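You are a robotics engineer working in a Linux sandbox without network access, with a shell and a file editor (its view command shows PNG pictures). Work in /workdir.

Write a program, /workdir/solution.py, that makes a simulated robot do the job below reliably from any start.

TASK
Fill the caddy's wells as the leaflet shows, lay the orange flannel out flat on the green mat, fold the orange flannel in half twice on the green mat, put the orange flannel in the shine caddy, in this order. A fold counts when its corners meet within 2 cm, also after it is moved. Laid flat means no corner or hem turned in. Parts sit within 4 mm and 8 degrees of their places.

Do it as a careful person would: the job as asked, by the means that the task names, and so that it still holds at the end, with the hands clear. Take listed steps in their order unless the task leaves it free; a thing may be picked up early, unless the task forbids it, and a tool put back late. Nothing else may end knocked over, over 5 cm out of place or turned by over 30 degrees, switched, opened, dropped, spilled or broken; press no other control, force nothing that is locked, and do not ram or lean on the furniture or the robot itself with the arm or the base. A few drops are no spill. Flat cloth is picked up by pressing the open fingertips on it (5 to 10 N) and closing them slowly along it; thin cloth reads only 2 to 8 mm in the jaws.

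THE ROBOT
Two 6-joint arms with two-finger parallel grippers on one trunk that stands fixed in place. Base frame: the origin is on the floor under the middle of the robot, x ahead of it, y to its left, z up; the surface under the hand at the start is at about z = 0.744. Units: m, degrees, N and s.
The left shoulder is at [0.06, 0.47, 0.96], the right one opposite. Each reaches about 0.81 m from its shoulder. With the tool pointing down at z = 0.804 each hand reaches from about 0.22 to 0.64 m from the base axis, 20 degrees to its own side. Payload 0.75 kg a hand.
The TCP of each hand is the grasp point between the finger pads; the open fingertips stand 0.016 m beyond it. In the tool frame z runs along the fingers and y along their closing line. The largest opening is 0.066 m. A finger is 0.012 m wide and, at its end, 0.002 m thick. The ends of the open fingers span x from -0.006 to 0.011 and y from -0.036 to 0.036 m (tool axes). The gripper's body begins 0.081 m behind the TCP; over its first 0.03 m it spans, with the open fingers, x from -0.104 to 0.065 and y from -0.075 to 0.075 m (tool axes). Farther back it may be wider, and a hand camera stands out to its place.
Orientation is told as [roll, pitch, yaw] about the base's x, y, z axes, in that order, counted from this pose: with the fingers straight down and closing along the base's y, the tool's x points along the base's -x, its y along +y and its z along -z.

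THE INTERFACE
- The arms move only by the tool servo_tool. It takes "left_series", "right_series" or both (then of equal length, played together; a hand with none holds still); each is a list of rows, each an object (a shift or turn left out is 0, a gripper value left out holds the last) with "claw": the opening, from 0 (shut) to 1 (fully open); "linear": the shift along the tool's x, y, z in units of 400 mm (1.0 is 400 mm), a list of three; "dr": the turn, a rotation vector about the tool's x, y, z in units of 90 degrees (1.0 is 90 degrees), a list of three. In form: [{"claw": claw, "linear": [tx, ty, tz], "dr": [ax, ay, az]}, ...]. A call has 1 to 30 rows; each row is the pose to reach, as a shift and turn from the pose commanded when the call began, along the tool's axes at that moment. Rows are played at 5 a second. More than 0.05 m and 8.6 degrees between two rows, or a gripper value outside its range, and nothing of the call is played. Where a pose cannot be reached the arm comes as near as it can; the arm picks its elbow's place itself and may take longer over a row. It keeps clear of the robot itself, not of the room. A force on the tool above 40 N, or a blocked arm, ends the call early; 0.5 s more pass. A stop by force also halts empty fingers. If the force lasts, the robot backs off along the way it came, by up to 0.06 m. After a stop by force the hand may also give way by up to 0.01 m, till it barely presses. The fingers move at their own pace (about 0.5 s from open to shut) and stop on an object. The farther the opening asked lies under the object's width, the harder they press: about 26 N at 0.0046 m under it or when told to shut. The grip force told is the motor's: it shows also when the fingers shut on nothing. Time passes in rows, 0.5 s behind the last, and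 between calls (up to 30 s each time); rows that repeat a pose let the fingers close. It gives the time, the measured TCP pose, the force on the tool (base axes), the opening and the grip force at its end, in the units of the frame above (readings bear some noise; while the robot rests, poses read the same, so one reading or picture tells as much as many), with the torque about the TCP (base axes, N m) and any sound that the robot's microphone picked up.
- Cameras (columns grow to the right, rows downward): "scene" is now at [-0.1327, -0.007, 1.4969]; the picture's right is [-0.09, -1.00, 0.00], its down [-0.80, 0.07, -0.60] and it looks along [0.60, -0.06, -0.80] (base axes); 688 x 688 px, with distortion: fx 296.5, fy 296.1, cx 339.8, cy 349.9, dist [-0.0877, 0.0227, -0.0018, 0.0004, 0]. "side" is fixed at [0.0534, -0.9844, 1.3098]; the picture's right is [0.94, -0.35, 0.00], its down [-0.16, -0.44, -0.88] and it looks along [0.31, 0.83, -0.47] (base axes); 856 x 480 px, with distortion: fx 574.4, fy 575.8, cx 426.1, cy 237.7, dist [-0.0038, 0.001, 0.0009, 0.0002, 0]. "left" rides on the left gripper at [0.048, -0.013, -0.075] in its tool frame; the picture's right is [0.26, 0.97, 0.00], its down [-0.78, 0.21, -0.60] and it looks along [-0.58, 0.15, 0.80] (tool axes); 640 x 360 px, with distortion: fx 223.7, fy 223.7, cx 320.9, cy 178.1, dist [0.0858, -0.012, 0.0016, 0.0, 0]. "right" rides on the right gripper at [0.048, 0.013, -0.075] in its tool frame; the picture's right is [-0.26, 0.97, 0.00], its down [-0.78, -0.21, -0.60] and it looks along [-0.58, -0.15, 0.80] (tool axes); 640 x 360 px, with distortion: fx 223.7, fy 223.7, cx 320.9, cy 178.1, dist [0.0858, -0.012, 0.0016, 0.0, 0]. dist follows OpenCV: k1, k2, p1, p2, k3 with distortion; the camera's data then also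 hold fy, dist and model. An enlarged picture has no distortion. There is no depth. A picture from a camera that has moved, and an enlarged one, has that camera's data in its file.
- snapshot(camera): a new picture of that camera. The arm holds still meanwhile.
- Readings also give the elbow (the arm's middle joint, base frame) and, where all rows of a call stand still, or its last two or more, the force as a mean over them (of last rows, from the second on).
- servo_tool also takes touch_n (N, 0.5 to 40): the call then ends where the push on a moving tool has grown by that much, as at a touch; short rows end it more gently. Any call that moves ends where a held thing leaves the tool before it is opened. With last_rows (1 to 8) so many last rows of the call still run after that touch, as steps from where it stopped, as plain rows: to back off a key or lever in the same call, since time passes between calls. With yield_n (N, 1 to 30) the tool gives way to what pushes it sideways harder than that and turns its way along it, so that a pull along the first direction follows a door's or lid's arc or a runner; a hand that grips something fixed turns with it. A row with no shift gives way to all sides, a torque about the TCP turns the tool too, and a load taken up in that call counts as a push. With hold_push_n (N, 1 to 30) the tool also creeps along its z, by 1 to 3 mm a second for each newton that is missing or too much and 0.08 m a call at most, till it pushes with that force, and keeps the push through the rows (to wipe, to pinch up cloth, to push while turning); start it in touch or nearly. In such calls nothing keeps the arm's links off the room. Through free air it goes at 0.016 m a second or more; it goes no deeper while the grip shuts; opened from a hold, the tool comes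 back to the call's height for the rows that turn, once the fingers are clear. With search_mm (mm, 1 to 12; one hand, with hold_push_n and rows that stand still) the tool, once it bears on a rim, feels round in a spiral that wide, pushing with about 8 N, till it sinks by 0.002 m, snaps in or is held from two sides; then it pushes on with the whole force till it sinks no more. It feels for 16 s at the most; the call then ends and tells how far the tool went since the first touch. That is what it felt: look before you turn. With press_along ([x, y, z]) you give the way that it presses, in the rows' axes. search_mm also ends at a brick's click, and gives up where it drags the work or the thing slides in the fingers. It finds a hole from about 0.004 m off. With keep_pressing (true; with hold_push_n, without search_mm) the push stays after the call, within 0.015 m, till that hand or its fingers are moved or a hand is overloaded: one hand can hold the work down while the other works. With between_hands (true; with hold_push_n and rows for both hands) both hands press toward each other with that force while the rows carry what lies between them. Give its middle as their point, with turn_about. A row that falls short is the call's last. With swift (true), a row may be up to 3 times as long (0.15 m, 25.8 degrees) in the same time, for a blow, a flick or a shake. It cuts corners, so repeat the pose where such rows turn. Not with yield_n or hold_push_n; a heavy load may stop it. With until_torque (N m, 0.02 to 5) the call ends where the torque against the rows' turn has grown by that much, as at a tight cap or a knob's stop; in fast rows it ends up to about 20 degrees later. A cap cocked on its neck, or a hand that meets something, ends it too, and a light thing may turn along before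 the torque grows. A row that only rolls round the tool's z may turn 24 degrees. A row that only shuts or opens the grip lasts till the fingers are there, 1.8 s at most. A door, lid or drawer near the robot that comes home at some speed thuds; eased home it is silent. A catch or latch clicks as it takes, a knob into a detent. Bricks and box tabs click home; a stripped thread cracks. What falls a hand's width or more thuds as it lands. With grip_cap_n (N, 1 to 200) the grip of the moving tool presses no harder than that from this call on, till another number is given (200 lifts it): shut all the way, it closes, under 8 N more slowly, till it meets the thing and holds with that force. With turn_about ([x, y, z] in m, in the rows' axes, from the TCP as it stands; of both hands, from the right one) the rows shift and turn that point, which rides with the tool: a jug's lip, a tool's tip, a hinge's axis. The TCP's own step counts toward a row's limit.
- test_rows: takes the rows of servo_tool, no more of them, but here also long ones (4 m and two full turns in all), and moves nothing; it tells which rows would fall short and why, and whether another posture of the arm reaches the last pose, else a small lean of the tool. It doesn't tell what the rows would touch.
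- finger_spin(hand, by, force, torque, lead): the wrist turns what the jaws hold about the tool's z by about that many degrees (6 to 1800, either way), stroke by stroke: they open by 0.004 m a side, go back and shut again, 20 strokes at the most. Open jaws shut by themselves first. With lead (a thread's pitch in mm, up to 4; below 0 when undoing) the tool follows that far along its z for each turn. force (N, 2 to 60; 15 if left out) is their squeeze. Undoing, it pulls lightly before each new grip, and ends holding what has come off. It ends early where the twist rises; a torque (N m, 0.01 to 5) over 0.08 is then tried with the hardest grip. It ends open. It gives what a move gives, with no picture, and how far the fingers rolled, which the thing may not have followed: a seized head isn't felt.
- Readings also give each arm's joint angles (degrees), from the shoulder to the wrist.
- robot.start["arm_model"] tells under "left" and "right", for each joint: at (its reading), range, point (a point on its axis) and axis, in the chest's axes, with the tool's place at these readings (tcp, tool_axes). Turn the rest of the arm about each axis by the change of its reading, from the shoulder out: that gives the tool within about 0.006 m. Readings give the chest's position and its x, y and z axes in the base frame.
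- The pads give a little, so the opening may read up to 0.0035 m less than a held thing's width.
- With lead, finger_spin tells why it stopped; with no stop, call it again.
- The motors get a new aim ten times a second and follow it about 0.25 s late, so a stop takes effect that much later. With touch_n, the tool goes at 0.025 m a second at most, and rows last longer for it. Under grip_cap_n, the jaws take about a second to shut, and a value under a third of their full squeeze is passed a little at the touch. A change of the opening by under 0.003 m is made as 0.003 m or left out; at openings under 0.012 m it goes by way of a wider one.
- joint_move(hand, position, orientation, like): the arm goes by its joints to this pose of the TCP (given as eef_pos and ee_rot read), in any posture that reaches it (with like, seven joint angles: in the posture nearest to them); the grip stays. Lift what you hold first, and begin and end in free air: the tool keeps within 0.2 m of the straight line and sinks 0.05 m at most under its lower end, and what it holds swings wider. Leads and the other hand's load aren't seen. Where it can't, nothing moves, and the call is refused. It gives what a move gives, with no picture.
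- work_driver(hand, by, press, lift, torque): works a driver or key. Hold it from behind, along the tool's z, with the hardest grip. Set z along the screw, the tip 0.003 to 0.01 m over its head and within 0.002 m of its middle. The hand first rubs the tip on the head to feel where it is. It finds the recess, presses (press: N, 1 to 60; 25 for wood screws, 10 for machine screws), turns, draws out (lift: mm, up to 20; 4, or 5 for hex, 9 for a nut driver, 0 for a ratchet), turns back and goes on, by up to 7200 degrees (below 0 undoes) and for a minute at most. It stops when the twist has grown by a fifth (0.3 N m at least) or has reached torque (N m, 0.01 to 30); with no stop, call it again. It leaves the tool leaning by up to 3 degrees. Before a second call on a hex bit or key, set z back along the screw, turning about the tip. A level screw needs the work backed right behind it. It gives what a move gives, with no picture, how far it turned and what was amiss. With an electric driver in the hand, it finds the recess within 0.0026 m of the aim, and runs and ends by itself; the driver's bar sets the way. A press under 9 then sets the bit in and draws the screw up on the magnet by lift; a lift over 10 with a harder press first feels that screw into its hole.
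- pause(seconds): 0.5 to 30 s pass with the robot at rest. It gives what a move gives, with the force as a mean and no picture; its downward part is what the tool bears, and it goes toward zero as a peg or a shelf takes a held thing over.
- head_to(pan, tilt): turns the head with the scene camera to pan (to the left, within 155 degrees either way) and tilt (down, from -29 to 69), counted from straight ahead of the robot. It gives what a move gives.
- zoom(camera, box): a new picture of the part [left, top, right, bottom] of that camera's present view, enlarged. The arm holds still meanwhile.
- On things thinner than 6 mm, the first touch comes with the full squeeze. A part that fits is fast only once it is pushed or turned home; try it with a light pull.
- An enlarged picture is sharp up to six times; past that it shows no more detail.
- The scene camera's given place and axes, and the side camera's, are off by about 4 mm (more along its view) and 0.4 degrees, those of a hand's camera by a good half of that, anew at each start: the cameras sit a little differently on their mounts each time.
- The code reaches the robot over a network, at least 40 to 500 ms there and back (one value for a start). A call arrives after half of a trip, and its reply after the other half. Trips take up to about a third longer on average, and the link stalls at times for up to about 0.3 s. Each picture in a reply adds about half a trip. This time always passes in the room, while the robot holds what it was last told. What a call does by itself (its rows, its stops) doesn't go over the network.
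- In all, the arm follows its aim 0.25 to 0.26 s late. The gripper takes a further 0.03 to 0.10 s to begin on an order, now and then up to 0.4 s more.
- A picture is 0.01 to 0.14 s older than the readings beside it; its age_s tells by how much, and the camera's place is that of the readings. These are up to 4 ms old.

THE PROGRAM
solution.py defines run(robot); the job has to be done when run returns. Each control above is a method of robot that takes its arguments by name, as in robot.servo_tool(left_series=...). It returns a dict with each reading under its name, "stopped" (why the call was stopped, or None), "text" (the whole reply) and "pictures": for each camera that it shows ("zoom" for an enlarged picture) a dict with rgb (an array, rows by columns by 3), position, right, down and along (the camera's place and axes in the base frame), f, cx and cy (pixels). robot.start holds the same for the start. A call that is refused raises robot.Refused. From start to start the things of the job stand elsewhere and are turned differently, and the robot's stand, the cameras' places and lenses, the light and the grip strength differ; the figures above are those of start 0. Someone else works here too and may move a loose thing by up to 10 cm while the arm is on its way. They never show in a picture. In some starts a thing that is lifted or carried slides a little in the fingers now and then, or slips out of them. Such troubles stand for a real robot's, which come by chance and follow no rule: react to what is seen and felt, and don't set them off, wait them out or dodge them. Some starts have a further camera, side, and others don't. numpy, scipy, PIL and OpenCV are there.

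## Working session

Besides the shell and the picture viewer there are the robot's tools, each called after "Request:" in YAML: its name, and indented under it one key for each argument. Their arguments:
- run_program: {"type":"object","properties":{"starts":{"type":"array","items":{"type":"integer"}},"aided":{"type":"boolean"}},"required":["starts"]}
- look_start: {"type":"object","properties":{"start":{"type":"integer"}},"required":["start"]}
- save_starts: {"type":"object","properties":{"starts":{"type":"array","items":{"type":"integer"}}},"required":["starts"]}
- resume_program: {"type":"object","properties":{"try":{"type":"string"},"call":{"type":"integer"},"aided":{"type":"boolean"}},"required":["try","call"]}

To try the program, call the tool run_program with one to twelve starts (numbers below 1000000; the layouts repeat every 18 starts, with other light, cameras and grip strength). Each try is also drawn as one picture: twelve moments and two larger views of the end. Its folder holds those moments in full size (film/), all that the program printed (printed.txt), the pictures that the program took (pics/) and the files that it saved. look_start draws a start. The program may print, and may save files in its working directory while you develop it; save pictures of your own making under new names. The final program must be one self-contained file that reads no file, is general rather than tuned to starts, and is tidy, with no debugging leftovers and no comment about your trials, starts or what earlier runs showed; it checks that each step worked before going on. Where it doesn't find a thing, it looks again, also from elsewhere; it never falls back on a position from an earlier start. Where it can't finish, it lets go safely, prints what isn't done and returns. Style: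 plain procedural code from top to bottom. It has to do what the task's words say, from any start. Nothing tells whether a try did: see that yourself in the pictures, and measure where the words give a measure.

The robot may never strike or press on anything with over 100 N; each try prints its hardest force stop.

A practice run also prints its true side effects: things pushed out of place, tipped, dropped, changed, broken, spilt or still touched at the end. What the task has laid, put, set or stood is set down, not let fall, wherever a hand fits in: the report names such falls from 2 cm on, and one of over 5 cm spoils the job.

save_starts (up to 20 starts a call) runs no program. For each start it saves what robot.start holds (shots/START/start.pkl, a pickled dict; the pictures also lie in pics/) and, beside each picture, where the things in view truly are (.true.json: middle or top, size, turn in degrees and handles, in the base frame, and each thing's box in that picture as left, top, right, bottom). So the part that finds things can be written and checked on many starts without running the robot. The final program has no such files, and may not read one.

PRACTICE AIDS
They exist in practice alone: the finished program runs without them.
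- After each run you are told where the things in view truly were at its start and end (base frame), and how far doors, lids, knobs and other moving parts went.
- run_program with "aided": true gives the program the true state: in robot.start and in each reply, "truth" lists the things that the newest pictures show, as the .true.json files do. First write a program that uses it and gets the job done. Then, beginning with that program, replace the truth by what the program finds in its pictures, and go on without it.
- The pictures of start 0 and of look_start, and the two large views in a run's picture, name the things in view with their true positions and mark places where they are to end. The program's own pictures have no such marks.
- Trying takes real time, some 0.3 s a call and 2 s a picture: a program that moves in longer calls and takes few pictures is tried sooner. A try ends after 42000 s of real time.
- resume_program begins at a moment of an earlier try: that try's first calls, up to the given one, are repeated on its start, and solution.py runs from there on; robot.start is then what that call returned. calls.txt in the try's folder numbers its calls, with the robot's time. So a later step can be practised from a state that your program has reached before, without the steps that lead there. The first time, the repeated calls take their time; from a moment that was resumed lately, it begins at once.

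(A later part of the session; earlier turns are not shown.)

```bash
cd /workdir && cat dev/60_fold.py dev/70_stow.py dev/80_job.py dev/e56.py dev/dbg.py
```

```text
# ---------------------------------------------------------------- folding

# The way of the hands over the fold: reach beyond it and height, as shares of the cloth's length from there to the jaws.
FOLD_PATH = np.array([(-0.69, 0.55), (-0.32, 0.81), (0.05, 0.85), (0.42, 0.67), (0.69, 0.39), (0.88, 0.2), (1.0, 0.13)])
PEEL = 0.008  # how much higher and further they go with two layers


def look_beyond(start, near, far, width):
    """An enlarged view of the bench between two reaches beyond a frame, and the low and the high corner of that region."""
    region = corners_of(np.r_[from_frame(start, [(near + far) / 2, 0.0, 0.0])[:2], start[2]], ((far - near) / 2, width / 2), CLOTH_Z)
    return scene_zoom(region), region.min(0), region.max(0)


def on_mat(point, half):
    """The place nearest to a point where a cloth, this long and wide from its middle, lies on the mat."""
    room = MAT_HALF - np.r_[half, 0.0]
    return from_frame(state["mat"], np.clip(to_frame(state["mat"], point), 0.012 - room, room - (0.001, 0.01, 0.0)))[:2]


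def draw_taut(flannel, hold):
    """Pulls the flannel toward the robot by the held hem. Gives the frame midway between the hands."""
    start = np.r_[min(0.275, state["mat"][0] - 0.087), on_mat(flannel["middle"], flannel["sides"][1:3] / 2)[1], state["mat"][2]]
    carry_hem(start, [(0.025, 0.022), (0.0, 0.022)], hold, 0.01)
    settle(HANDS, 0.002, 1)
    return start


def fold_line(start, span, doubled):
    """The point of the taut flannel's middle stripe that lies beyond the left hand, and the bearing to fold it along.

    That is square to the stripe. The doubled flannel is folded along its length instead, so that its open corners meet."""
    flannel = map_flannel(*look_beyond(start, 0.07, 0.28, span + 0.11))
    VIEWS[-1][1]["tag"] = "look taut"; cloth("taut")
    if flannel is None:
        raise Trouble("the held flannel was not seen")
    flannel["middle"] = from_frame(start, [FLANNEL / 2 - HEM, 0.0, CLOTH_Z])
    across, along = (middle_line(flannel, start[2] + np.radians(about + np.arange(-12, 12, 0.25)))[0] for about in (0, 90))
    point = tips_of("left")[:2] - across[:2] * (across @ at_height(tips_of("left"), 1.0))
    log("FOLD LINE", point, "across %.1f along %.1f" % (math.degrees(bearing(across)), math.degrees(bearing(along)) - 90))
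    return at_height(point, MAT_Z), bearing(along) - math.radians(89.2) if doubled else bearing(across)


def layer_left(start, span):
    """Whether some of the flannel stayed on the mat where the hands have lifted its hem."""
    view, low, high = look_beyond(start, -0.045, 0.005, span + 0.08)
    VIEWS[-1][1]["tag"] = "look lifted"; cloth("lifted")
    area = opened(tints_at(view, level_grid(low, high, CELL, CLOTH_Z))[0] > 0.6, 3).sum() * CELL ** 2
    log("LEFT %.0f" % (1e6 * area))
    return area > 0.0005


def fold_path(ends, lengths, yaw, pitch, peel):
    """Poses of the hands on their way over the fold to two ends. With a peel, they go higher and roll the fold further on."""
    peels = peel * np.interp(FOLD_PATH[:, 1], (FOLD_PATH[-1, 1], FOLD_PATH[:, 1].max()), (0, 1))
    return [hem_poses(ends + np.outer(lengths, (reach - 1) * heading(yaw) + height * UP) + more * (heading(yaw) + UP), yaw, pitch)
            for (reach, height), more in zip(FOLD_PATH, peels)]


def shortfall(yaw):
    """By how much the held corners will fall short of the far ones. The left hand's camera sees their stripe and that far edge."""
    grid = level_grid((-0.075, -0.05), (0.06, -0.02), CELL, CLOTH_Z)
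    warmth, redness, _ = tints_at(hand_view("left"), from_frame(np.r_[tips_of("left")[:2], yaw], grid))
    VIEWS[-1][1]["tag"] = "s laid"; cloth("laid")
    reaches, is_cloth = grid[:, 0, 0], warmth > 0.5
    if is_cloth.mean() < 0.3:
        return 0.0
    edge = np.median(reaches[(opened(~is_cloth, 5) & (reaches > 0.004)[:, None] | (reaches > 0.055)[:, None]).argmax(0)])
    contrast = line_contrast(stripes_in(warmth, redness, is_cloth).T)[:, reaches[7:-7] < -0.018]
    stripe = np.median([reaches[7 + part.mean(0).argmax()] for part in np.array_split(contrast, 3)])
    log("SHORTFALL edge %.0f stripe %.0f e %.0f" % (1000 * edge, 1000 * stripe, 1000 * (edge - stripe) - 70))
    return edge - stripe - 0.07


def lay_on_corners(ends, lengths, yaw, pitch):
    """Takes the held hem over the fold again till it lies over the far one. Just pulling it there would drag the whole flannel."""
    peel = PEEL
    for tolerance in (0.005, 0.006, 0.008):
        short = np.clip(shortfall(yaw), -0.02, np.clip(leaflet_room(ends[0]) - 0.018, 0.0, 0.015))
        if abs(short) < tolerance:
            return
        ends, peel = ends + short * heading(yaw), np.clip(peel + 1.5 * short, -0.015, 0.035)
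        path = fold_path(ends, lengths, yaw, pitch, peel)
        follow_both(path[-2:1:-1] + path[3:], 0.015)
        settle(HANDS, 0.0015, 2)
    shortfall(yaw)


def fold(flannel, gaps, pitch, doubled):
    """Both hands pinch the near hem, these gaps from its ends, and carry it onto the far one.

    Each goes to its mirror image beyond the fold: the cloth doesn't shear, so any other way would skew the fold."""
    spots = near_spots(flannel, gaps)
    span = line_of(spots["left"][0], spots["right"][0])[2]
    poses = next(filter(None, (hem_grips(spots, pitch, roll=3.5 * doubled, depth=depth) for depth in np.arange(0.01, 0.026, 0.003))), None)
    if poses is None:
        raise Trouble("the flannel's hem is out of reach")
    if not pinch_hem(poses, spots):
        return
    start = draw_taut(flannel, (span, pitch))
    point, yaw = fold_line(start, span, doubled)
    tips = np.array([at_height(tips_of(hand), MAT_Z) for hand in HANDS])
    lengths = np.clip((point - tips) @ heading(yaw), 0.075, 0.13)
    log("LENGTHS", np.round(1000 * lengths))
    ends = tips + np.outer(2 * lengths + 0.005 * doubled, heading(yaw))
    path = fold_path(ends, lengths, yaw, pitch, PEEL * doubled)
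    follow_both(path[:1], 0.015)
    if doubled and layer_left(start, span) or not holding(HANDS):
        carry_hem(start, [(0.0, 0.022), (-0.01, 0.012)], (span, pitch), 0.015)
    else:
        follow_both(path[1:], 0.015)
        settle(HANDS, 0.0015, 2)
        if doubled:
            lay_on_corners(ends, lengths, yaw, pitch)
        else:
            for hand in HANDS: hand_view(hand); VIEWS[-1][1]["tag"] = "s first " + hand
        peek(HANDS, "laid")
    let_go(HANDS)


def first_fold(flannel):
    fold(flannel, (0.016, 0.016), FACE_TO_FACE, False)


def second_fold(flannel):
    """The left hand keeps so near the closed edge that it stands on both layers, whichever of them is the wider."""
    fold(flannel, (flannel["sides"][2] - 0.111, 0.014), BACK_TO_BACK, True)


def top_corner(flannel, number, height):
    """Where a corner of the top layer belongs, at a height over the mat, as its stripes tell."""
    before, corner, after = (flannel["box"][(number + k) % 4] for k in (-1, 0, 1))
    ways = level(after - corner), level(before - corner)
    depths = np.r_[stripe_depths(flannel, corner + 0.115 * ways[1], corner + 0.025 * ways[1], 1),
                   stripe_depths(flannel, corner + 0.025 * ways[0], corner + 0.115 * ways[0], 1)]
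    point = corner + (depths - FIRST_STRIPE + 0.003) @ ways
    return point + height * (state["lens"]["position"] - point) / (state["lens"]["position"] - point)[2]


def corner_spot(flannel, number, height, way):
    """The spot at a top corner's end of the hem that lies across the side toward the next corner (way 1) or the last (-1)."""
    inward, along = (level(flannel["box"][(number + k) % 4] - flannel["box"][number]) for k in (way, -way))
    return top_corner(flannel, number, height) + 0.013 * along, inward


def stroke_top(flannel, pitch, height):
    stroke_hem(top_corner(flannel, 0, height), top_corner(flannel, 3, height), pitch)


def is_doubled(flannel):
    """Whether the flannel lies folded once. The upper layer's stripe shows where its hem lies."""
    depths = stripe_depths(flannel, *flannel["box"][1:3])
    log("DOUBLED", depths)
    return (flannel["gaps"].max() < 0.025 and np.abs(flannel["sides"][::2] - FLANNEL - 0.005).max() < 0.018
            and np.abs(flannel["sides"][1::2] - FLANNEL / 2 - 0.01).max() < 0.02
            and np.abs(depths - FLANNEL / 2 + FIRST_STRIPE).max() < 0.018)


def turn_strip(flannel):
    """Presses both hands on the doubled flannel and turns it, so that its closed edge lies on the right."""
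    end = np.r_[on_mat([0.425, 0.0, 0.0], (FLANNEL / 2, FLANNEL / 4)), state["mat"][2] + math.pi / 2 + 0.06]
    path = [side_by_side({hand: (from_frame(frame, [-0.01, 0.1 * SIDE[hand], MAT_Z + 0.004]), frame[2],
                                 8 * outward(hand, np.r_[frame[:2], 0.0])) for hand in HANDS})
            for frame in np.linspace(flannel["frame"], end, 9)]
    approach(path[0])
    go(path[0], 0.03 * UP, step=0.02, jaws=0.0)
    press(path[0], 4.0)
    follow_both(path[1:], 0.008)
    rise(HANDS, 0.06 * UP)


def is_quartered(flannel):
    return flannel["gaps"].max() < 0.018 and np.abs(flannel["sides"] - FLANNEL / 2 - 0.005).max() < 0.02


def turn_packet(flannel):
    """Presses both fingertips on the twice folded flannel, draws it near and turns its open corner toward the robot."""
    start, end = flannel["box"].mean(0), np.r_[on_mat([0.38, -0.08, 0.0], (0.095, 0.095)), CLOTH_Z]
    facing = bearing(outward("right", start)) - 0.25
    path = [pressing("right", start + math.sin(angle) * (end - start), facing + angle) for angle in np.linspace(0, math.pi / 2, 9)]
    if None in path:
        raise Trouble("the folded flannel is out of reach")
    approach({"right": path[0]})
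    go({"right": path[0]}, 0.03 * UP, step=0.02, jaws=FULL_OPENING)
    press({"right": path[0]}, 4.0)
    follow({"right": path[1:]}, step=0.008)
    rise(["right"], 0.06 * UP)


def closed_corner(flannel):
    """The number of the corner where both folds meet. It lies far right, and to the right once it has been drawn."""
    return np.argmax(flannel["box"] @ heading(-1.17))


def press_corners(flannel):
    """Pats down the place where the four corners of the twice folded flannel meet, and looks at it again."""
    corner = flannel["box"][closed_corner(flannel) - 2]
    pat(corner + 0.018 * level(flannel["box"].mean(0) - corner))
    park(HANDS)
    return seen("look patted")[0]


# ---------------------------------------------------------------- putting the flannel in the caddy

TRAY_MIDDLE = np.array([0.04, 0.0, 0.0])  # in the caddy's frame
TRAY_HALF = np.array([0.0975, 0.115])
# The way of the closed corner over the tray's left wall: left of the tray's middle, height over its floor, and turn.
STOW_PATH = ((0.2, 0.023, -0.2), (0.15, 0.05, -0.4), (0.08, 0.05, -0.6), (0.0, 0.05, -0.6), (-0.05, 0.03, -0.6),
             (-0.07, 0.008, -0.6))


def stow(flannel):
    """The right hand pinches the closed corner, which keeps the layers together, and draws the flannel into the tray."""
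    find_caddy([])
    corner = flannel["box"][closed_corner(flannel)]
    inward = level(flannel["box"].mean(0) - corner)
    pose = pressing("right", corner + 0.017 * inward, bearing(np.cross(inward, UP)), 0, 3.0 * inward)
    if pose is None:
        raise Trouble("the folded flannel is out of reach")
    approach({"right": pose})
    if not pinch({"right": pose}, {"right": 0.023 * inward}, 0.05, 9.0, 0.012 * UP):
        return
    log("THICK %.4f" % thickness("right")); cloth("up")
    start = to_frame(state["caddy"], held_point("right")) - TRAY_MIDDLE
    stages = [stage for stage in STOW_PATH[:-1] if stage[0] < start[1]] + [STOW_PATH[-1]]
    follow({"right": [carrying("right", from_frame(state["caddy"], TRAY_MIDDLE + [0.016, left, TRAY_Z + height]),
                               state["caddy"][2] + math.pi / 4 + angle) for left, height, angle in stages]}, step=0.012)
    cloth("laid")
    set_jaws({"right": 0.03}, 4)
    go(goals(["right"]), 0.09 * UP, step=0.015)


def is_stowed(flannel):
    inside = np.abs(to_frame(state["caddy"], flannel["box"]) - TRAY_MIDDLE)[:, :2] < TRAY_HALF + (0.025, 0.008)
    return is_quartered(flannel) and inside.all()


# ---------------------------------------------------------------- the job

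def carry_out(step, flannel, as_before, as_wanted):
    """Repeats a step while the flannel still lies as before. Gives its map once it lies as wanted, else None."""
    for _ in range(4):
        step(flannel)
        release()
        flannel = seen("look " + step.__name__)[0]
        if as_wanted(flannel):
            return flannel
        if not as_before(flannel):
            break
    return None


def fold_and_put_away(undone):
    """Lays the flannel flat, folds it twice and puts it in the caddy. Where a step spoils it, all begins again."""
    for _ in range(STYLE["tries"]):
        undone[:] = STEPS[1:]
        flannel = lay_flat()
        undone[:] = STEPS[2:]
        flannel = carry_out(first_fold, flannel, is_flat, is_doubled)
        flannel = flannel and carry_out(second_fold, flannel, is_doubled, is_quartered)
        if flannel:
            undone[:] = STEPS[3:]
            flannel = carry_out(stow, press_corners(flannel), is_quartered, is_stowed)
            if flannel and is_stowed(press_corners(flannel)):
                undone.clear()
                return
    raise Trouble("the folds did not hold")


STEPS = ("fill the caddy's wells", "lay the flannel flat on the mat", "fold it twice", "put it in the caddy")

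def after(tag):
    release()
    return seen("look " + tag)[0]

def folds(f):
    PEEK.update(["laid"])
    for _ in range(3):
        first_fold(f)
        f = after("first_fold")
        if f["area"] < 0.8 * FLANNEL ** 2: break
    stroke_top(f, FACE_TO_FACE, 0.003)
    f = after("stroked fold")
    crimp(*corner_spot(f, 3, 0.003, -1))
    f = after("ironed fold")
    is_doubled(f)
    turn_strip(f)
    f = after("drawn fold")
    for _ in range(3):
        second_fold(f)
        f = after("second_fold")
        if f["area"] < 0.42 * FLANNEL ** 2: break
    stroke_top(f, BACK_TO_BACK, 0.007)
    f = after("stroked fold")
    turn_packet(f)
    f = after("turned fold")
    crimp(*corner_spot(f, closed_corner(f) - 2, 0.007, 1))
    f = after("crimped fold")
    for _ in range(2):
        stow(f)
        f = after("stow")
        if np.abs(to_frame(state["caddy"], f["middle"]) - TRAY_MIDDLE)[1] < 0.1: break
    log("STOWED", is_stowed(f))

@guarded
def run(robot):
    if "SAVED" in globals():
        restore(robot)
    else:
        prepare(robot)
        fill_wells()
        park(HANDS)
    STYLE["rounds"] = 8
    folds(lay_flat())


import pickle, time, copy, base64, zlib
CALLS = []
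VIEWS = []
MARKS = {}
BASE = [0]
_command = command
def command(name, **arguments):
    try:
        reply = _command(name, **arguments)
    except state["robot"].Refused as e:
        log("REFUSED", name, str(e)[:200]); raise
    if reply.get("truth"):
        state.setdefault("truth", {}).update({t["name"]: t for t in reply["truth"]})
    CALLS.append((name, arguments, {k: v for k, v in reply.items() if k not in ("pictures",)}))
    if reply.get("stopped"): log("STOPPED", name, str(reply["stopped"])[:150])
    for m in re.findall(r"\w+ hand out of reach.*", reply.get("text", "")): log("SHORT", m[:5], m[55:160])
    return reply
def _keep(f):
    def g(*a, **k):
        v = f(*a, **k); VIEWS.append((len(CALLS), dict({k: x for k, x in v.items() if k != "rgb"}, truth=dict(state.get("truth", {}))))); return v
    return g
hand_view, scene_zoom, scene_view = _keep(hand_view), _keep(scene_zoom), _keep(scene_view)
def log(*a):
    with np.printoptions(precision=4, suppress=True, linewidth=250), open("log.txt", "a") as f:
        print(BASE[0] + len(CALLS), "t%.0f" % state["readings"]["clock"], *a, file=f)
def thing(name):
    return state.get("truth", {}).get(name) or [t for t in state["robot"].start["truth"] if t["name"] == name][0]
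def show(hand, tag=""):
    p, R = hand_pose(hand); g, G = state["goal"][hand]; r = state["readings"]
    log(tag, hand, p, "miss", np.round((p - g) * 1000, 1), np.round(np.degrees(turn_between(G, R)), 1), "F", r[hand + "_wrist_force"], "w", r[hand + "_grip_width"], r[hand + "_finger_force"])
def _plain():
    s = {k: v for k, v in state.items() if k not in ("robot", "lens", "readings")}
    s["lens"] = dict({k: v for k, v in state["lens"].items() if k not in ("rgb", "colours")}, shape=state["lens"]["rgb"].shape)
    s["readings"] = {k: v for k, v in state["readings"].items() if k not in ("pictures", "text", "truth")}
    return copy.deepcopy(s)
def mark(name):
    MARKS[name] = (BASE[0] + len(CALLS), _plain()); log("MARK", name); dump()
def restore(robot):
    ms = pickle.loads(zlib.decompress(base64.b64decode(SAVED)))
    n, s = min(ms if isinstance(ms, list) else [ms], key=lambda m: abs(m[1]["readings"]["clock"] - robot.start["clock"]) + np.abs(np.subtract(m[1]["readings"]["left_eef_pos"], robot.start["left_eef_pos"])).sum() * 1000)
    BASE[0] = n; state["push"] = {h: 0.0 for h in HANDS}; state["astray"] = set(); state.update(s); state["robot"] = robot
    state["lens"]["rgb"] = np.zeros(state["lens"]["shape"], np.uint8)
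    log("RESTORED", robot.start.get("clock"))
def dump():
    pickle.dump((CALLS, VIEWS, _plain()), open("log.pkl", "wb")); pickle.dump(MARKS, open("marks.pkl", "wb"))
def guarded(f):
    def run(robot):
        try:
            f(robot)
        except Exception:
            import traceback
            log(traceback.format_exc()); print(traceback.format_exc().splitlines()[-1][-80:])
        dump()
    return run
def prepare(robot):
    begin(robot)
    key = tuple(round(float(v), 2) for v in (state["lens"]["f"], state["lens"]["cx"]))
    known = [v for k, v in pickle.loads(zlib.decompress(base64.b64decode(CACHE))).items() if k[-2:] == key]
    park(HANDS)
    if known:
        state.update(known[0])
        for hand in HANDS: state["goal"][hand] = hand_pose(hand)
        log("cached calibration")
    else:
        survey()
        for hand in HANDS:
            calibrate(hand); park([hand])
        mark("calibrated")
def cloth(tag=""):
    t = thing("orange flannel"); c = np.array(t["own_corners"])
    log("CLOTH", tag, t["lies_open"], t["own_corners"], "top", t["top_z"], "sides", np.linalg.norm(c - np.roll(c, 1, 0), axis=1))
    return c + np.r_[state["mat"][:2] - thing("green mat")["top"][:2], 0]
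def cloth_now():
    return np.array(thing("orange flannel")["own_corners"])
def look(tag, centre=None, r=0.22):
    m = state["mat"] if centre is None else centre
    scene_zoom(corners_of([m[0], m[1], 0], (r, r), MAT_Z if centre is None else centre[2]))
    return cloth(tag)
STYLE = {"rounds": 12, "tries": 1, "jaws": 0.05, "grip": 0.075, "bias": 0.004}
PEEK = set()
def pairs(c): return np.round(1000 * np.sort([np.linalg.norm(a - b) for i, a in enumerate(c) for b in c[:i]]))
def seen(tag):
    f = look_at_flannel(); VIEWS[-1][1]["tag"] = tag
    c = cloth("%s A %.3f S %s G %s N %.0f %s" % (tag, f["area"] / FLANNEL ** 2, np.round(f["sides"] * 1000), np.round(f["gaps"] * 1000), 1000 * near_hem(f, state["mat"][2])[2], state["why"]))
    mark(tag + "." * sum(k.rstrip(".") == tag for k in MARKS))
    if "fold" in tag or "carried" in tag or "missed" in tag: log("PAIRS", pairs(c))
    return f, c
def peek(hands, tag):
    for hand in hands:
        if tag in ("push", "shut", "up", "laid", "opened", "swept"):
            r = state["readings"]; g = state["goal"][hand]
            log("  ", tag, hand, tips_of(hand), "miss", np.round((hand_pose(hand)[0] - g[0]) * 1000, 1), "lean %.0f" % math.degrees(math.acos(min(-g[1][2, 2], 1))), "Fz", r[hand + "_wrist_force"][2], "w", r[hand + "_grip_width"], r[hand + "_finger_force"])
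        if tag in PEEK and tag not in ("hang", "laid", "opened"): hand_view(hand, None if tag == "top" else (140, 30, 500, 270)); VIEWS[-1][1]["tag"] = "s " + tag + " " + hand
    if tag in ("down", "opened") and "both" in PEEK:
        state["lens"] = state["lens"]; scene_zoom(corners_of([0.38, 0, 0], (0.01, 0.01), MAT_Z)); cloth(tag)
    if tag in PEEK and tag in ("hang", "laid", "opened"):
        m = np.mean([tips_of(h) for h in hands], 0); m[2] = (m[2] + MAT_Z) / 2
        scene_zoom(corners_of([m[0], m[1], 0], (0.2 if tag == "hang" else 0.12,) * 2, m[2])); VIEWS[-1][1]["tag"] = "look " + tag; cloth(tag)
```

```bash
cd /workdir && cat dev/35_flannel.py dev/40_cloth.py
```

```text
# ---------------------------------------------------------------- seeing the flannel

FLANNEL = 0.27  # the length of its sides
FIRST_STRIPE = 0.064  # how far from each hem a red stripe runs
STRIPE_STEP = 0.075
SPREAD = 0.016  # a hem that shows less amiss than this has nothing turned in
CLOTH_Z = 0.745
CELL = 0.001


def tints_at(view, points):
    """The warmth, redness and glow seen at points. The flannel's warmth is over 1 where it faces the camera, less on folds."""
    colours = sample(log_colours(view, 0.6), project(view, points))
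    red, green, blue = np.moveaxis(np.where(colours > 0, colours - state["bench"], 0), -1, 0)
    redness = red - green - 0.39 * (red - blue)
    red = np.where(colours[..., 0] > math.log(256), np.maximum(red, green + 0.7 * (green - blue)), red)  # overexposed
    return red - blue, redness, 1.8 * red - blue


def stripes_in(warmth, redness, mask):
    """How much redder than the rest of the flannel each place is, without the sheen of its slopes."""
    return redness - np.median(redness[mask]) - 0.25 * np.maximum(np.median(warmth[mask]) - warmth, 0)


def map_flannel(view, low, high, cell=CELL):
    """Maps of the flannel from above, or None."""
    grid = level_grid(low, high, cell, CLOTH_Z)
    warmth, redness, glow = tints_at(view, grid)
    over_caddy = np.all(np.abs(to_frame(state["caddy"], grid)[..., :2] - [0.008, -0.008]) < CADDY_HALF + 0.012 + cell, -1)
    cores = patches(opened(glow > 1.0, 3), 0.0004 / cell ** 2)
    near = cv2.distanceTransform(np.uint8(~np.any(cores, 0)), cv2.DIST_L2, 3) * cell < 0.012 if cores else False
    found = patches(near & np.where(over_caddy, glow > 1.0, warmth > 0.4), 0.008 / cell ** 2)
    if not found:
        return None
    mask = max(found, key=lambda patch: np.maximum(glow[patch] - 1.1, 0).sum())
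    return {"grid": grid, "warmth": warmth, "stripes": stripes_in(warmth, redness, mask), "mask": filled(mask)}


def outline_of(flannel):
    """The outline as evenly spaced points, anticlockwise from above."""
    rows = max(cv2.findContours(flannel["mask"].astype(np.uint8), cv2.RETR_EXTERNAL, cv2.CHAIN_APPROX_NONE)[0], key=len)
    points = gaussian_filter1d(flannel["grid"][rows[:, 0, 1], rows[:, 0, 0]], 0.8, axis=0, mode="wrap")
    if cv2.contourArea(points[:, :2].astype(np.float32), True) < 0:
        points = points[::-1]
    points = np.r_[points, points[:1]]
    run = np.r_[0, np.cumsum(np.linalg.norm(np.diff(points, axis=0), axis=1))]
    return np.stack([np.interp(np.arange(0, run[-1], CELL), run, points[:, k]) for k in range(3)], -1)


def mapped(flannel, name, points):
    """Values of one of the flannel's maps at points."""
    cells = (np.asarray(points) - flannel["grid"][0, 0])[..., 1::-1] / CELL
    return sample(flannel[name].astype(np.float32), cells)


def line_contrast(redness):
    """How far each value stands out over those seven cells to both sides of it, in rows that are cut short by as much."""
    redness = gaussian_filter1d(redness, 1.0, axis=1)
    return np.clip(redness[:, 7:-7] - np.maximum(redness[:, :-14], redness[:, 14:]), -0.02, 0.15)


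def stripe_depths(flannel, start, end, parts=3):
    """How far to the left of a line a stripe runs along it, in so many parts of its length."""
    depths = np.arange(0.011, 0.102, CELL)
    lines = start + np.linspace(0.04, 0.96, 60)[:, None, None] * (end - start) + depths[:, None] * np.cross(UP, unit(end - start))
    contrast = line_contrast(mapped(flannel, "stripes", lines))
    return depths[7:-7][contrast.reshape(parts, 60 // parts, -1).mean(1).argmax(1)]


def dent_depths(flannel, start, end):
    """How far to the left of a line the flannel begins, at a hundred places along it."""
    depths = np.arange(-0.02, 0.08, CELL)
    lines = np.linspace(start, end, 100)[:, None] + depths[:, None] * np.cross(UP, unit(end - start))
    return depths[((mapped(flannel, "mask", lines) > 0.5) | (depths == depths[-1])).argmax(1)]


def courses(outline, blur):
    """The bearing of the outline at each of its points, smoothed over so many of them."""
    tangents = gaussian_filter1d(outline, blur, axis=0, order=1, mode="wrap")
    return np.arctan2(tangents[:, 1], tangents[:, 0])


def stripe_contrast(flannel, starts, bearings, reaches):
    """How clearly a stripe runs along each ray from starts, up to 1."""
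    ways = np.stack([np.cos(bearings), np.sin(bearings), 0 * bearings], -1)[..., None, None, :]
    points = starts[..., None, None, :] + reaches[:, None, None] * ways + np.c_[[-0.007, 0.0, 0.007]] * np.cross(UP, ways)
    redness = np.where(mapped(flannel, "mask", points) > 0.99, mapped(flannel, "stripes", points), np.nan)
    return np.nan_to_num(np.clip(redness[..., 1] - redness[..., ::2].max(-1), -0.05, 0.2)).mean(-1) / 0.2


def hem_signs(flannel):
    """For each point of the outline: how clearly a stripe meets it squarely, and how much it looks like a thin edge."""
    outline, course = flannel["outline"], courses(flannel["outline"], 12)
    slants = np.radians(np.arange(-60, 61, 7.5))
    contrast = stripe_contrast(flannel, outline[:, None], course[:, None] + math.pi / 2 + slants, np.arange(0.004, 0.032, 0.002))
    best = contrast.max(1)
    crossing = (best == maximum_filter1d(best, 31, mode="wrap")) * np.clip(3 * best - 0.5, 0, 1) * np.exp(
        -(slants[contrast.argmax(1)] / 0.6) ** 4)
    inward = np.stack([-np.sin(course), np.cos(course), 0 * course], -1)
    beside = stripe_contrast(flannel, outline[:, None] + np.c_[np.arange(0.052, 0.071, 0.002)] * inward[:, None],
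                             np.repeat(course[:, None], 10, 1), np.arange(-0.012, 0.013, 0.003)).max(1)
    return crossing, np.clip(2 * beside, 0, 1), mapped(flannel, "warmth", outline + 0.003 * inward) - np.percentile(flannel["warmth"][flannel["mask"]], 60)


def find_hems(flannel):
    """Stretches of the outline, running anticlockwise, each with a score that tells how much it looks like a hem.

    Three stripes cross a hem squarely, and a fourth runs beside it."""
    outline, fine = flannel["outline"], courses(flannel["outline"], 4)
    bends = np.abs(wrapped(np.roll(fine, -10) - np.roll(fine, 10)))
    kinks = (bends > 0.85) & (bends == maximum_filter1d(bends, 15, mode="wrap"))
    crossing, beside, rim = hem_signs(flannel)
    runs = []
    for middle in {*np.flatnonzero(crossing > 0.1), *range(0, len(outline), 40)}:
        halves, stripes = [], 0.6 * crossing[middle]
        for way in (-1, 1):
            half = (middle + way * np.arange(170)) % len(outline)
            stripe = 55 + np.argmax(crossing[half[55:100]])
            crossed = crossing[half[stripe]] * (np.abs(wrapped(fine[half[:stripe - 8]] - fine[middle])).max() < 1.2)
            first, last = (stripe + 10, stripe + 60) if crossed > 0.1 else (0, 135)
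            halves.append(half[:first + np.argmax(np.r_[kinks[half[first:last]], True]) + 1])
            stripes += crossed
        run = np.r_[halves[0][:0:-1], halves[1]]
        chord = outline[run[-1]] - outline[run[0]]
        length = np.linalg.norm(chord)
        if length > 0.13:
            runs.append(((0.3 + stripes) * (1 + beside[run].mean()) * math.exp(2 * min(np.median(rim[run]), -0.1))
                         * length ** 3 / (CELL * len(run)) ** 2 * (1 - 0.25 * unit(chord)[1]), run))
    hems = []
    for score, run in sorted(runs, key=lambda run: -run[0]):
        if not any(run[len(run) // 2] in hem for _, hem in hems):
            hems.append((score, run))
    return [(score, outline[hem]) for score, hem in hems]


def near_hem(flannel, yaw):
    """The left and right corner of the edge that faces the robot, and by how much it differs from a spread hem."""
    outline = outline_of(flannel)
    depth = outline @ heading(yaw)
    edge = outline[(depth < depth.min() + 0.06) & (np.abs(wrapped(courses(outline, 4) - yaw + math.pi / 2)) < 0.9)]
    dx, dy, x, y = cv2.fitLine(edge[:, :2].astype(np.float32) / CELL, cv2.DIST_HUBER, 0, 0.01, 0.01).ravel()
    frame = (x * CELL, y * CELL, yaw + wrapped(math.atan2(dy, dx) + math.pi / 2 - yaw, math.pi))
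    local = to_frame(frame, flannel["grid"][flannel["mask"]])
    ends = np.percentile(local[local[:, 0] < 0.04, 1], (99.8, 0.2))
    left, right = from_frame(frame, [[0.0, end, CLOTH_Z] for end in ends])
    gaps = np.linalg.norm(outline - np.array([left, right])[:, None], axis=2).min(1)
    state["why"] = np.round(1000 * np.array([*gaps, np.abs(dent_depths(flannel, left, right)[6:-6]).max(), *(stripe_depths(flannel, left, right) - FIRST_STRIPE), ends[0] - ends[1]]))
    return left, right, max(*gaps, np.abs(dent_depths(flannel, left, right)[6:-6]).max(), 0.7 * abs(ends[0] - ends[1] - FLANNEL),
                            np.abs(stripe_depths(flannel, left, right) - FIRST_STRIPE).max())


def fit_box(outline):
    """The corners where the four straight sides of an outline meet: far left, near left, near right, far right."""
    yaw = wrapped(math.radians(cv2.minAreaRect(outline[:, :2].astype(np.float32))[2]), math.pi / 2)
    local = to_frame((0, 0, yaw), outline)
    low, high = local.min(0), local.max(0)
    sides = []
    for axis, bound in ((0, high), (1, high), (0, low), (1, low)):
        share = (local[:, 1 - axis] - low[1 - axis]) / (high - low)[1 - axis]
        side = outline[(np.abs(local[:, axis] - bound[axis]) < 0.4 * (high - low)[axis]) & (np.abs(share - 0.5) < 0.36)]
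        if len(side) < 10:
            return from_frame((0, 0, yaw), [[high[0], high[1], CLOTH_Z], [low[0], high[1], CLOTH_Z],
                                            [low[0], low[1], CLOTH_Z], [high[0], low[1], CLOTH_Z]])
        dx, dy, x, y = cv2.fitLine(side[:, :2].astype(np.float32) / CELL, cv2.DIST_HUBER, 0, 0.01, 0.01).ravel()
        sides.append(np.cross([x * CELL, y * CELL, 1.0], [dx, dy, 0.0]))
    meets = np.cross(sides, np.roll(sides, -1, 0))
    return np.c_[meets[:, :2] / meets[:, 2:], [CLOTH_Z] * 4]


def middle_line(flannel, bearings):
    """The middle one of the three stripes that run across one of these bearings, and how clearly they show."""
    points = flannel["grid"][flannel["mask"]][::3] - flannel["middle"]
    redness = np.clip(flannel["stripes"][flannel["mask"]][::3], -0.03, 0.15)
    found = []
    for angle in bearings:
        bins = np.clip(np.round(points @ heading(angle) / CELL).astype(int) + 150, 0, 300)
        profile = gaussian_filter1d(np.bincount(bins, redness, 301), 1.5) - gaussian_filter1d(np.bincount(bins, redness, 301), 8)
        comb = sum(profile[150 + step - 37:150 + step + 38] for step in round(STRIPE_STEP / CELL) * np.array([-1, 0, 1]))
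        found.append((comb.max() / redness.size / redness.std(), angle, (comb.argmax() - 37) * CELL + flannel["middle"] @ heading(angle)))
    clearness, angle, offset = max(found)
    return np.r_[heading(angle)[:2], -offset], clearness


def fit_square(flannel):
    """Where the stripes say that the corners of a nearly open flannel belong, in the order of its box; and how clearly."""
    lines, clearness = zip(*(middle_line(flannel, flannel["frame"][2] + np.radians(about + np.arange(-20, 20, 0.5))) for about in (0, 90)))
    meets = np.array([np.cross(lines[0] - [0, 0, ahead * FLANNEL / 2], lines[1] - [0, 0, left * FLANNEL / 2])
                      for ahead, left in ((1, 1), (-1, 1), (-1, -1), (1, -1))])
    return np.c_[meets[:, :2] / meets[:, 2:], [CLOTH_Z] * 4], min(clearness)


def flaws_of(flannel):
    """The places just inside the hems that lie bare, worst first: each with how far the flannel is from it, and which way."""
    square = flannel["square"]
    inward = np.array([level(square.mean(0) - corner) for corner in square])
    places = np.linspace(square + 0.012 * inward, np.roll(square + 0.012 * inward, -1, 0), 4, endpoint=False)
    places[0] = square + 0.008 * inward
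    flaws = []
    for place in places.reshape(-1, 3):
        offsets = place - flannel["outline"]
        distances = np.linalg.norm(offsets, axis=1)
        if mapped(flannel, "mask", place) < 0.5:
            beyond = place + 0.01 * level(offsets[distances.argmin()] + 0.001 * level(place - square.mean(0))) - flannel["outline"]
            reaches = np.linalg.norm(beyond, axis=1)
            flaws.append((distances.min(), place, level(beyond[reaches < reaches.min() + 0.004].mean(0))))
    return sorted(flaws, key=lambda flaw: -flaw[0])


def frame_of(corners):
    return np.r_[corners.mean(0)[:2], bearing(corners[0] + corners[3] - corners[1] - corners[2])]


def describe(flannel):
    flannel["outline"] = outline_of(flannel)
    flannel["middle"] = flannel["grid"][flannel["mask"]].mean(0)
    flannel["area"] = flannel["mask"].sum() * CELL ** 2
    flannel["box"] = box = fit_box(flannel["outline"])
    flannel["sides"] = np.linalg.norm(box - np.roll(box, 1, 0), axis=1)
    flannel["gaps"] = np.linalg.norm(flannel["outline"] - box[:, None], axis=2).min(1)
    flannel["dents"] = np.array([dent_depths(flannel, box[k], box[(k + 1) % 4]) for k in range(4)])
    flannel["tucks"] = FIRST_STRIPE - np.array([stripe_depths(flannel, box[k], box[(k + 1) % 4]) for k in range(4)])
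    flannel["frame"] = frame_of(box)
    flannel["square"], flannel["clearness"] = fit_square(flannel)
    return flannel


def look_at_flannel():
    """Finds the flannel in a wide view and maps it from an enlarged one. The hands must be out of the way."""
    for attempt in range(3):
        view = scene_view()
        state["bench"] = bench_seen(view)
        rough = map_flannel(view, BENCH_LOW, BENCH_HIGH, 0.003)
        if rough is not None:
            points = rough["grid"][rough["mask"]]
            low, high = points.min(0) - 0.025, points.max(0) + 0.025
            flannel = map_flannel(scene_zoom(corners_of(np.r_[(low + high)[:2] / 2, 0], (high - low) / 2, CLOTH_Z)),
                                  low, high)
            if flannel is not None:
                return describe(flannel)
    raise Trouble("the flannel was not found")


# ---------------------------------------------------------------- handling cloth


def pressing(hand, point, facing, pitch=0, tilt=np.zeros(3)):
    """A free pose with both fingertips on the surface at a point, pitched about as asked, or None."""
    for lean in sorted(range(-44, 45, 2), key=lambda lean: abs(lean - pitch)):
        heel = 0.0035 + 0.003 * abs(math.sin(math.radians(lean)))
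        pose = leaning(hand, surface_at(point) + heel * UP, facing, heading(facing), [lean], tilt)
        if pose is not None:
            return pose
    return None


def thickness(hand):
    """What the shut jaws hold, with what their squeeze takes away."""
    return opening(hand) + 0.000022 * state["readings"][hand + "_finger_force"]


def holding(hands):
    return all(opening(hand) > 0.001 for hand in hands)


def bear_down(hands, push):
    """Has the motors press the fingertips straight down with a force, where they stand."""
    aims = {}
    for hand in hands:
        q, first = readings_for(hand, *state["goal"][hand]), state["aim"][hand]
        state["push"][hand], state["going"][hand] = push, np.array([0.0, push > 0, 0.0, 0.0, 0.0, 0.0])
        aims[hand] = [blend(hand, first, motor_aim(hand, q, state["going"][hand]), share, False) for share in (0.25, 0.5, 0.75, 1.0)]
    play(aims)


def slide_jaws(shifts, width):
    """Brings the pressing jaws slowly to a width, while each hand moves by its shift. Near their end they shut at once."""
    first, starts, push = max(opening(hand) for hand in shifts), goals(shifts), max(state["push"].values())
    for _ in range(4):
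        now = max(opening(hand) for hand in shifts)
        widths = np.linspace(now, width, math.ceil(abs(width - now) / 0.0045 + 1e-6) + 1)[1:]
        widths = np.repeat(np.r_[widths[:-1][widths[:-1] > 0.012], width], 2)
        shares = (np.convolve(np.r_[now, widths], [0.5, 0.5], "valid") - first) / (width - first)
        if not follow({hand: [shifted(starts[hand], shift * share) for share in shares] for hand, shift in shifts.items()},
                      widths=widths)["stopped"]:
            break
        for hand, shift in shifts.items():
            state["goal"][hand] = shifted(starts[hand], shift * (opening(hand) - first) / (width - first))
        if all(abs(opening(hand) - width) < 0.004 for hand in shifts):
            break
        bear_down(shifts, push)
    set_jaws({hand: width for hand in shifts})


def rise(hands, shift):
    """Lifts the hands off the surface that they pressed on."""
    bear_down(hands, 0.0)
    go(goals(hands), shift, step=0.012)


def press(poses, push):
    """Sets the fingertips down exactly, from just above, and presses."""
    go(poses, 0.004 * UP, step=0.007)
    settle(poses, 0.0008, 3)
    go(poses, step=0.004)
    bear_down(poses, push)


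def pinch(poses, shifts, width, push=8.0, lift=0.02 * UP):
    """From above their poses, presses the open fingertips on the cloth, closes them along it and lifts a little.

    Each hand moves by its shift as the jaws gather the cloth. One that stays empty tries again, more firmly."""
    empty = poses
    for more in (0.0, 3.0):
        go(empty, 0.025 * UP, step=0.02, jaws=width)
        press(empty, push + more)
        peek(empty, "push")
        slide_jaws({hand: shifts[hand] for hand in empty}, 0.0)
        peek(empty, "shut")
        rise(empty, lift)
        peek(empty, "up")
        empty = {hand: pose for hand, pose in empty.items() if thickness(hand) < 0.0017}
        if not empty:
            return True
    return False


def let_go(hands):
    """Opens the jaws over the cloth and lifts them clear of it."""
    set_jaws({hand: 0.04 for hand in hands}, 4)
    go(goals(hands), 0.06 * UP, step=0.02)


def pat(point):
    """Presses the cloth down at a point with the shut fingertips of the nearer hand."""
    hand = nearer_first(point)[0]
    pose = pressing(hand, point, bearing(outward(hand, point)))
    if pose is not None:
        approach({hand: pose}, 0.1)
        go({hand: pose}, 0.04 * UP, step=0.02, jaws=0.0)
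        settle([hand], 0.001, 2)
        go({hand: pose}, 0.003 * UP, step=0.006)
        bear_down([hand], 10.0)
        rise([hand], 0.08 * UP)


def drag(starts, ends):
    """Presses the shut fingertips of both hands on the cloth at two points and slides it. False if they can't reach."""
    for hands, facing in itertools.product((HANDS, HANDS[::-1]), np.radians([70, 55, 40, 25, 10])):
        first, last = ({hand: pressing(hand, point, -SIDE[hand] * facing, 10) for hand, point in zip(hands, points)}
                       for points in (starts, ends))
        if None not in [*first.values(), *last.values()] and apart(first) and apart(last):
            approach(first)
            go(first, 0.02 * UP, step=0.02, jaws=0.0)
            press(first, 5.0)
            go(last, step=0.008)
            rise(HANDS, 0.06 * UP)
            return True
    return False


def slide_flannel(flannel, place):
    """Draws the open flannel to a place by the two quarters that lead. False if the hands can't do that."""
    corners, frame = corners_of((0.0, 0.0, 0.0), (0.095, 0.095), CLOTH_Z), frame_of(flannel["square"])
    lead = corners[np.argsort(corners @ to_frame(frame, np.r_[place[:2], 0.0]))[2:]]
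    lead = lead[np.argsort(-lead[:, 1])]
    log("SLIDE", frame, place)
    return drag(from_frame(frame, lead), from_frame(place, lead))
```

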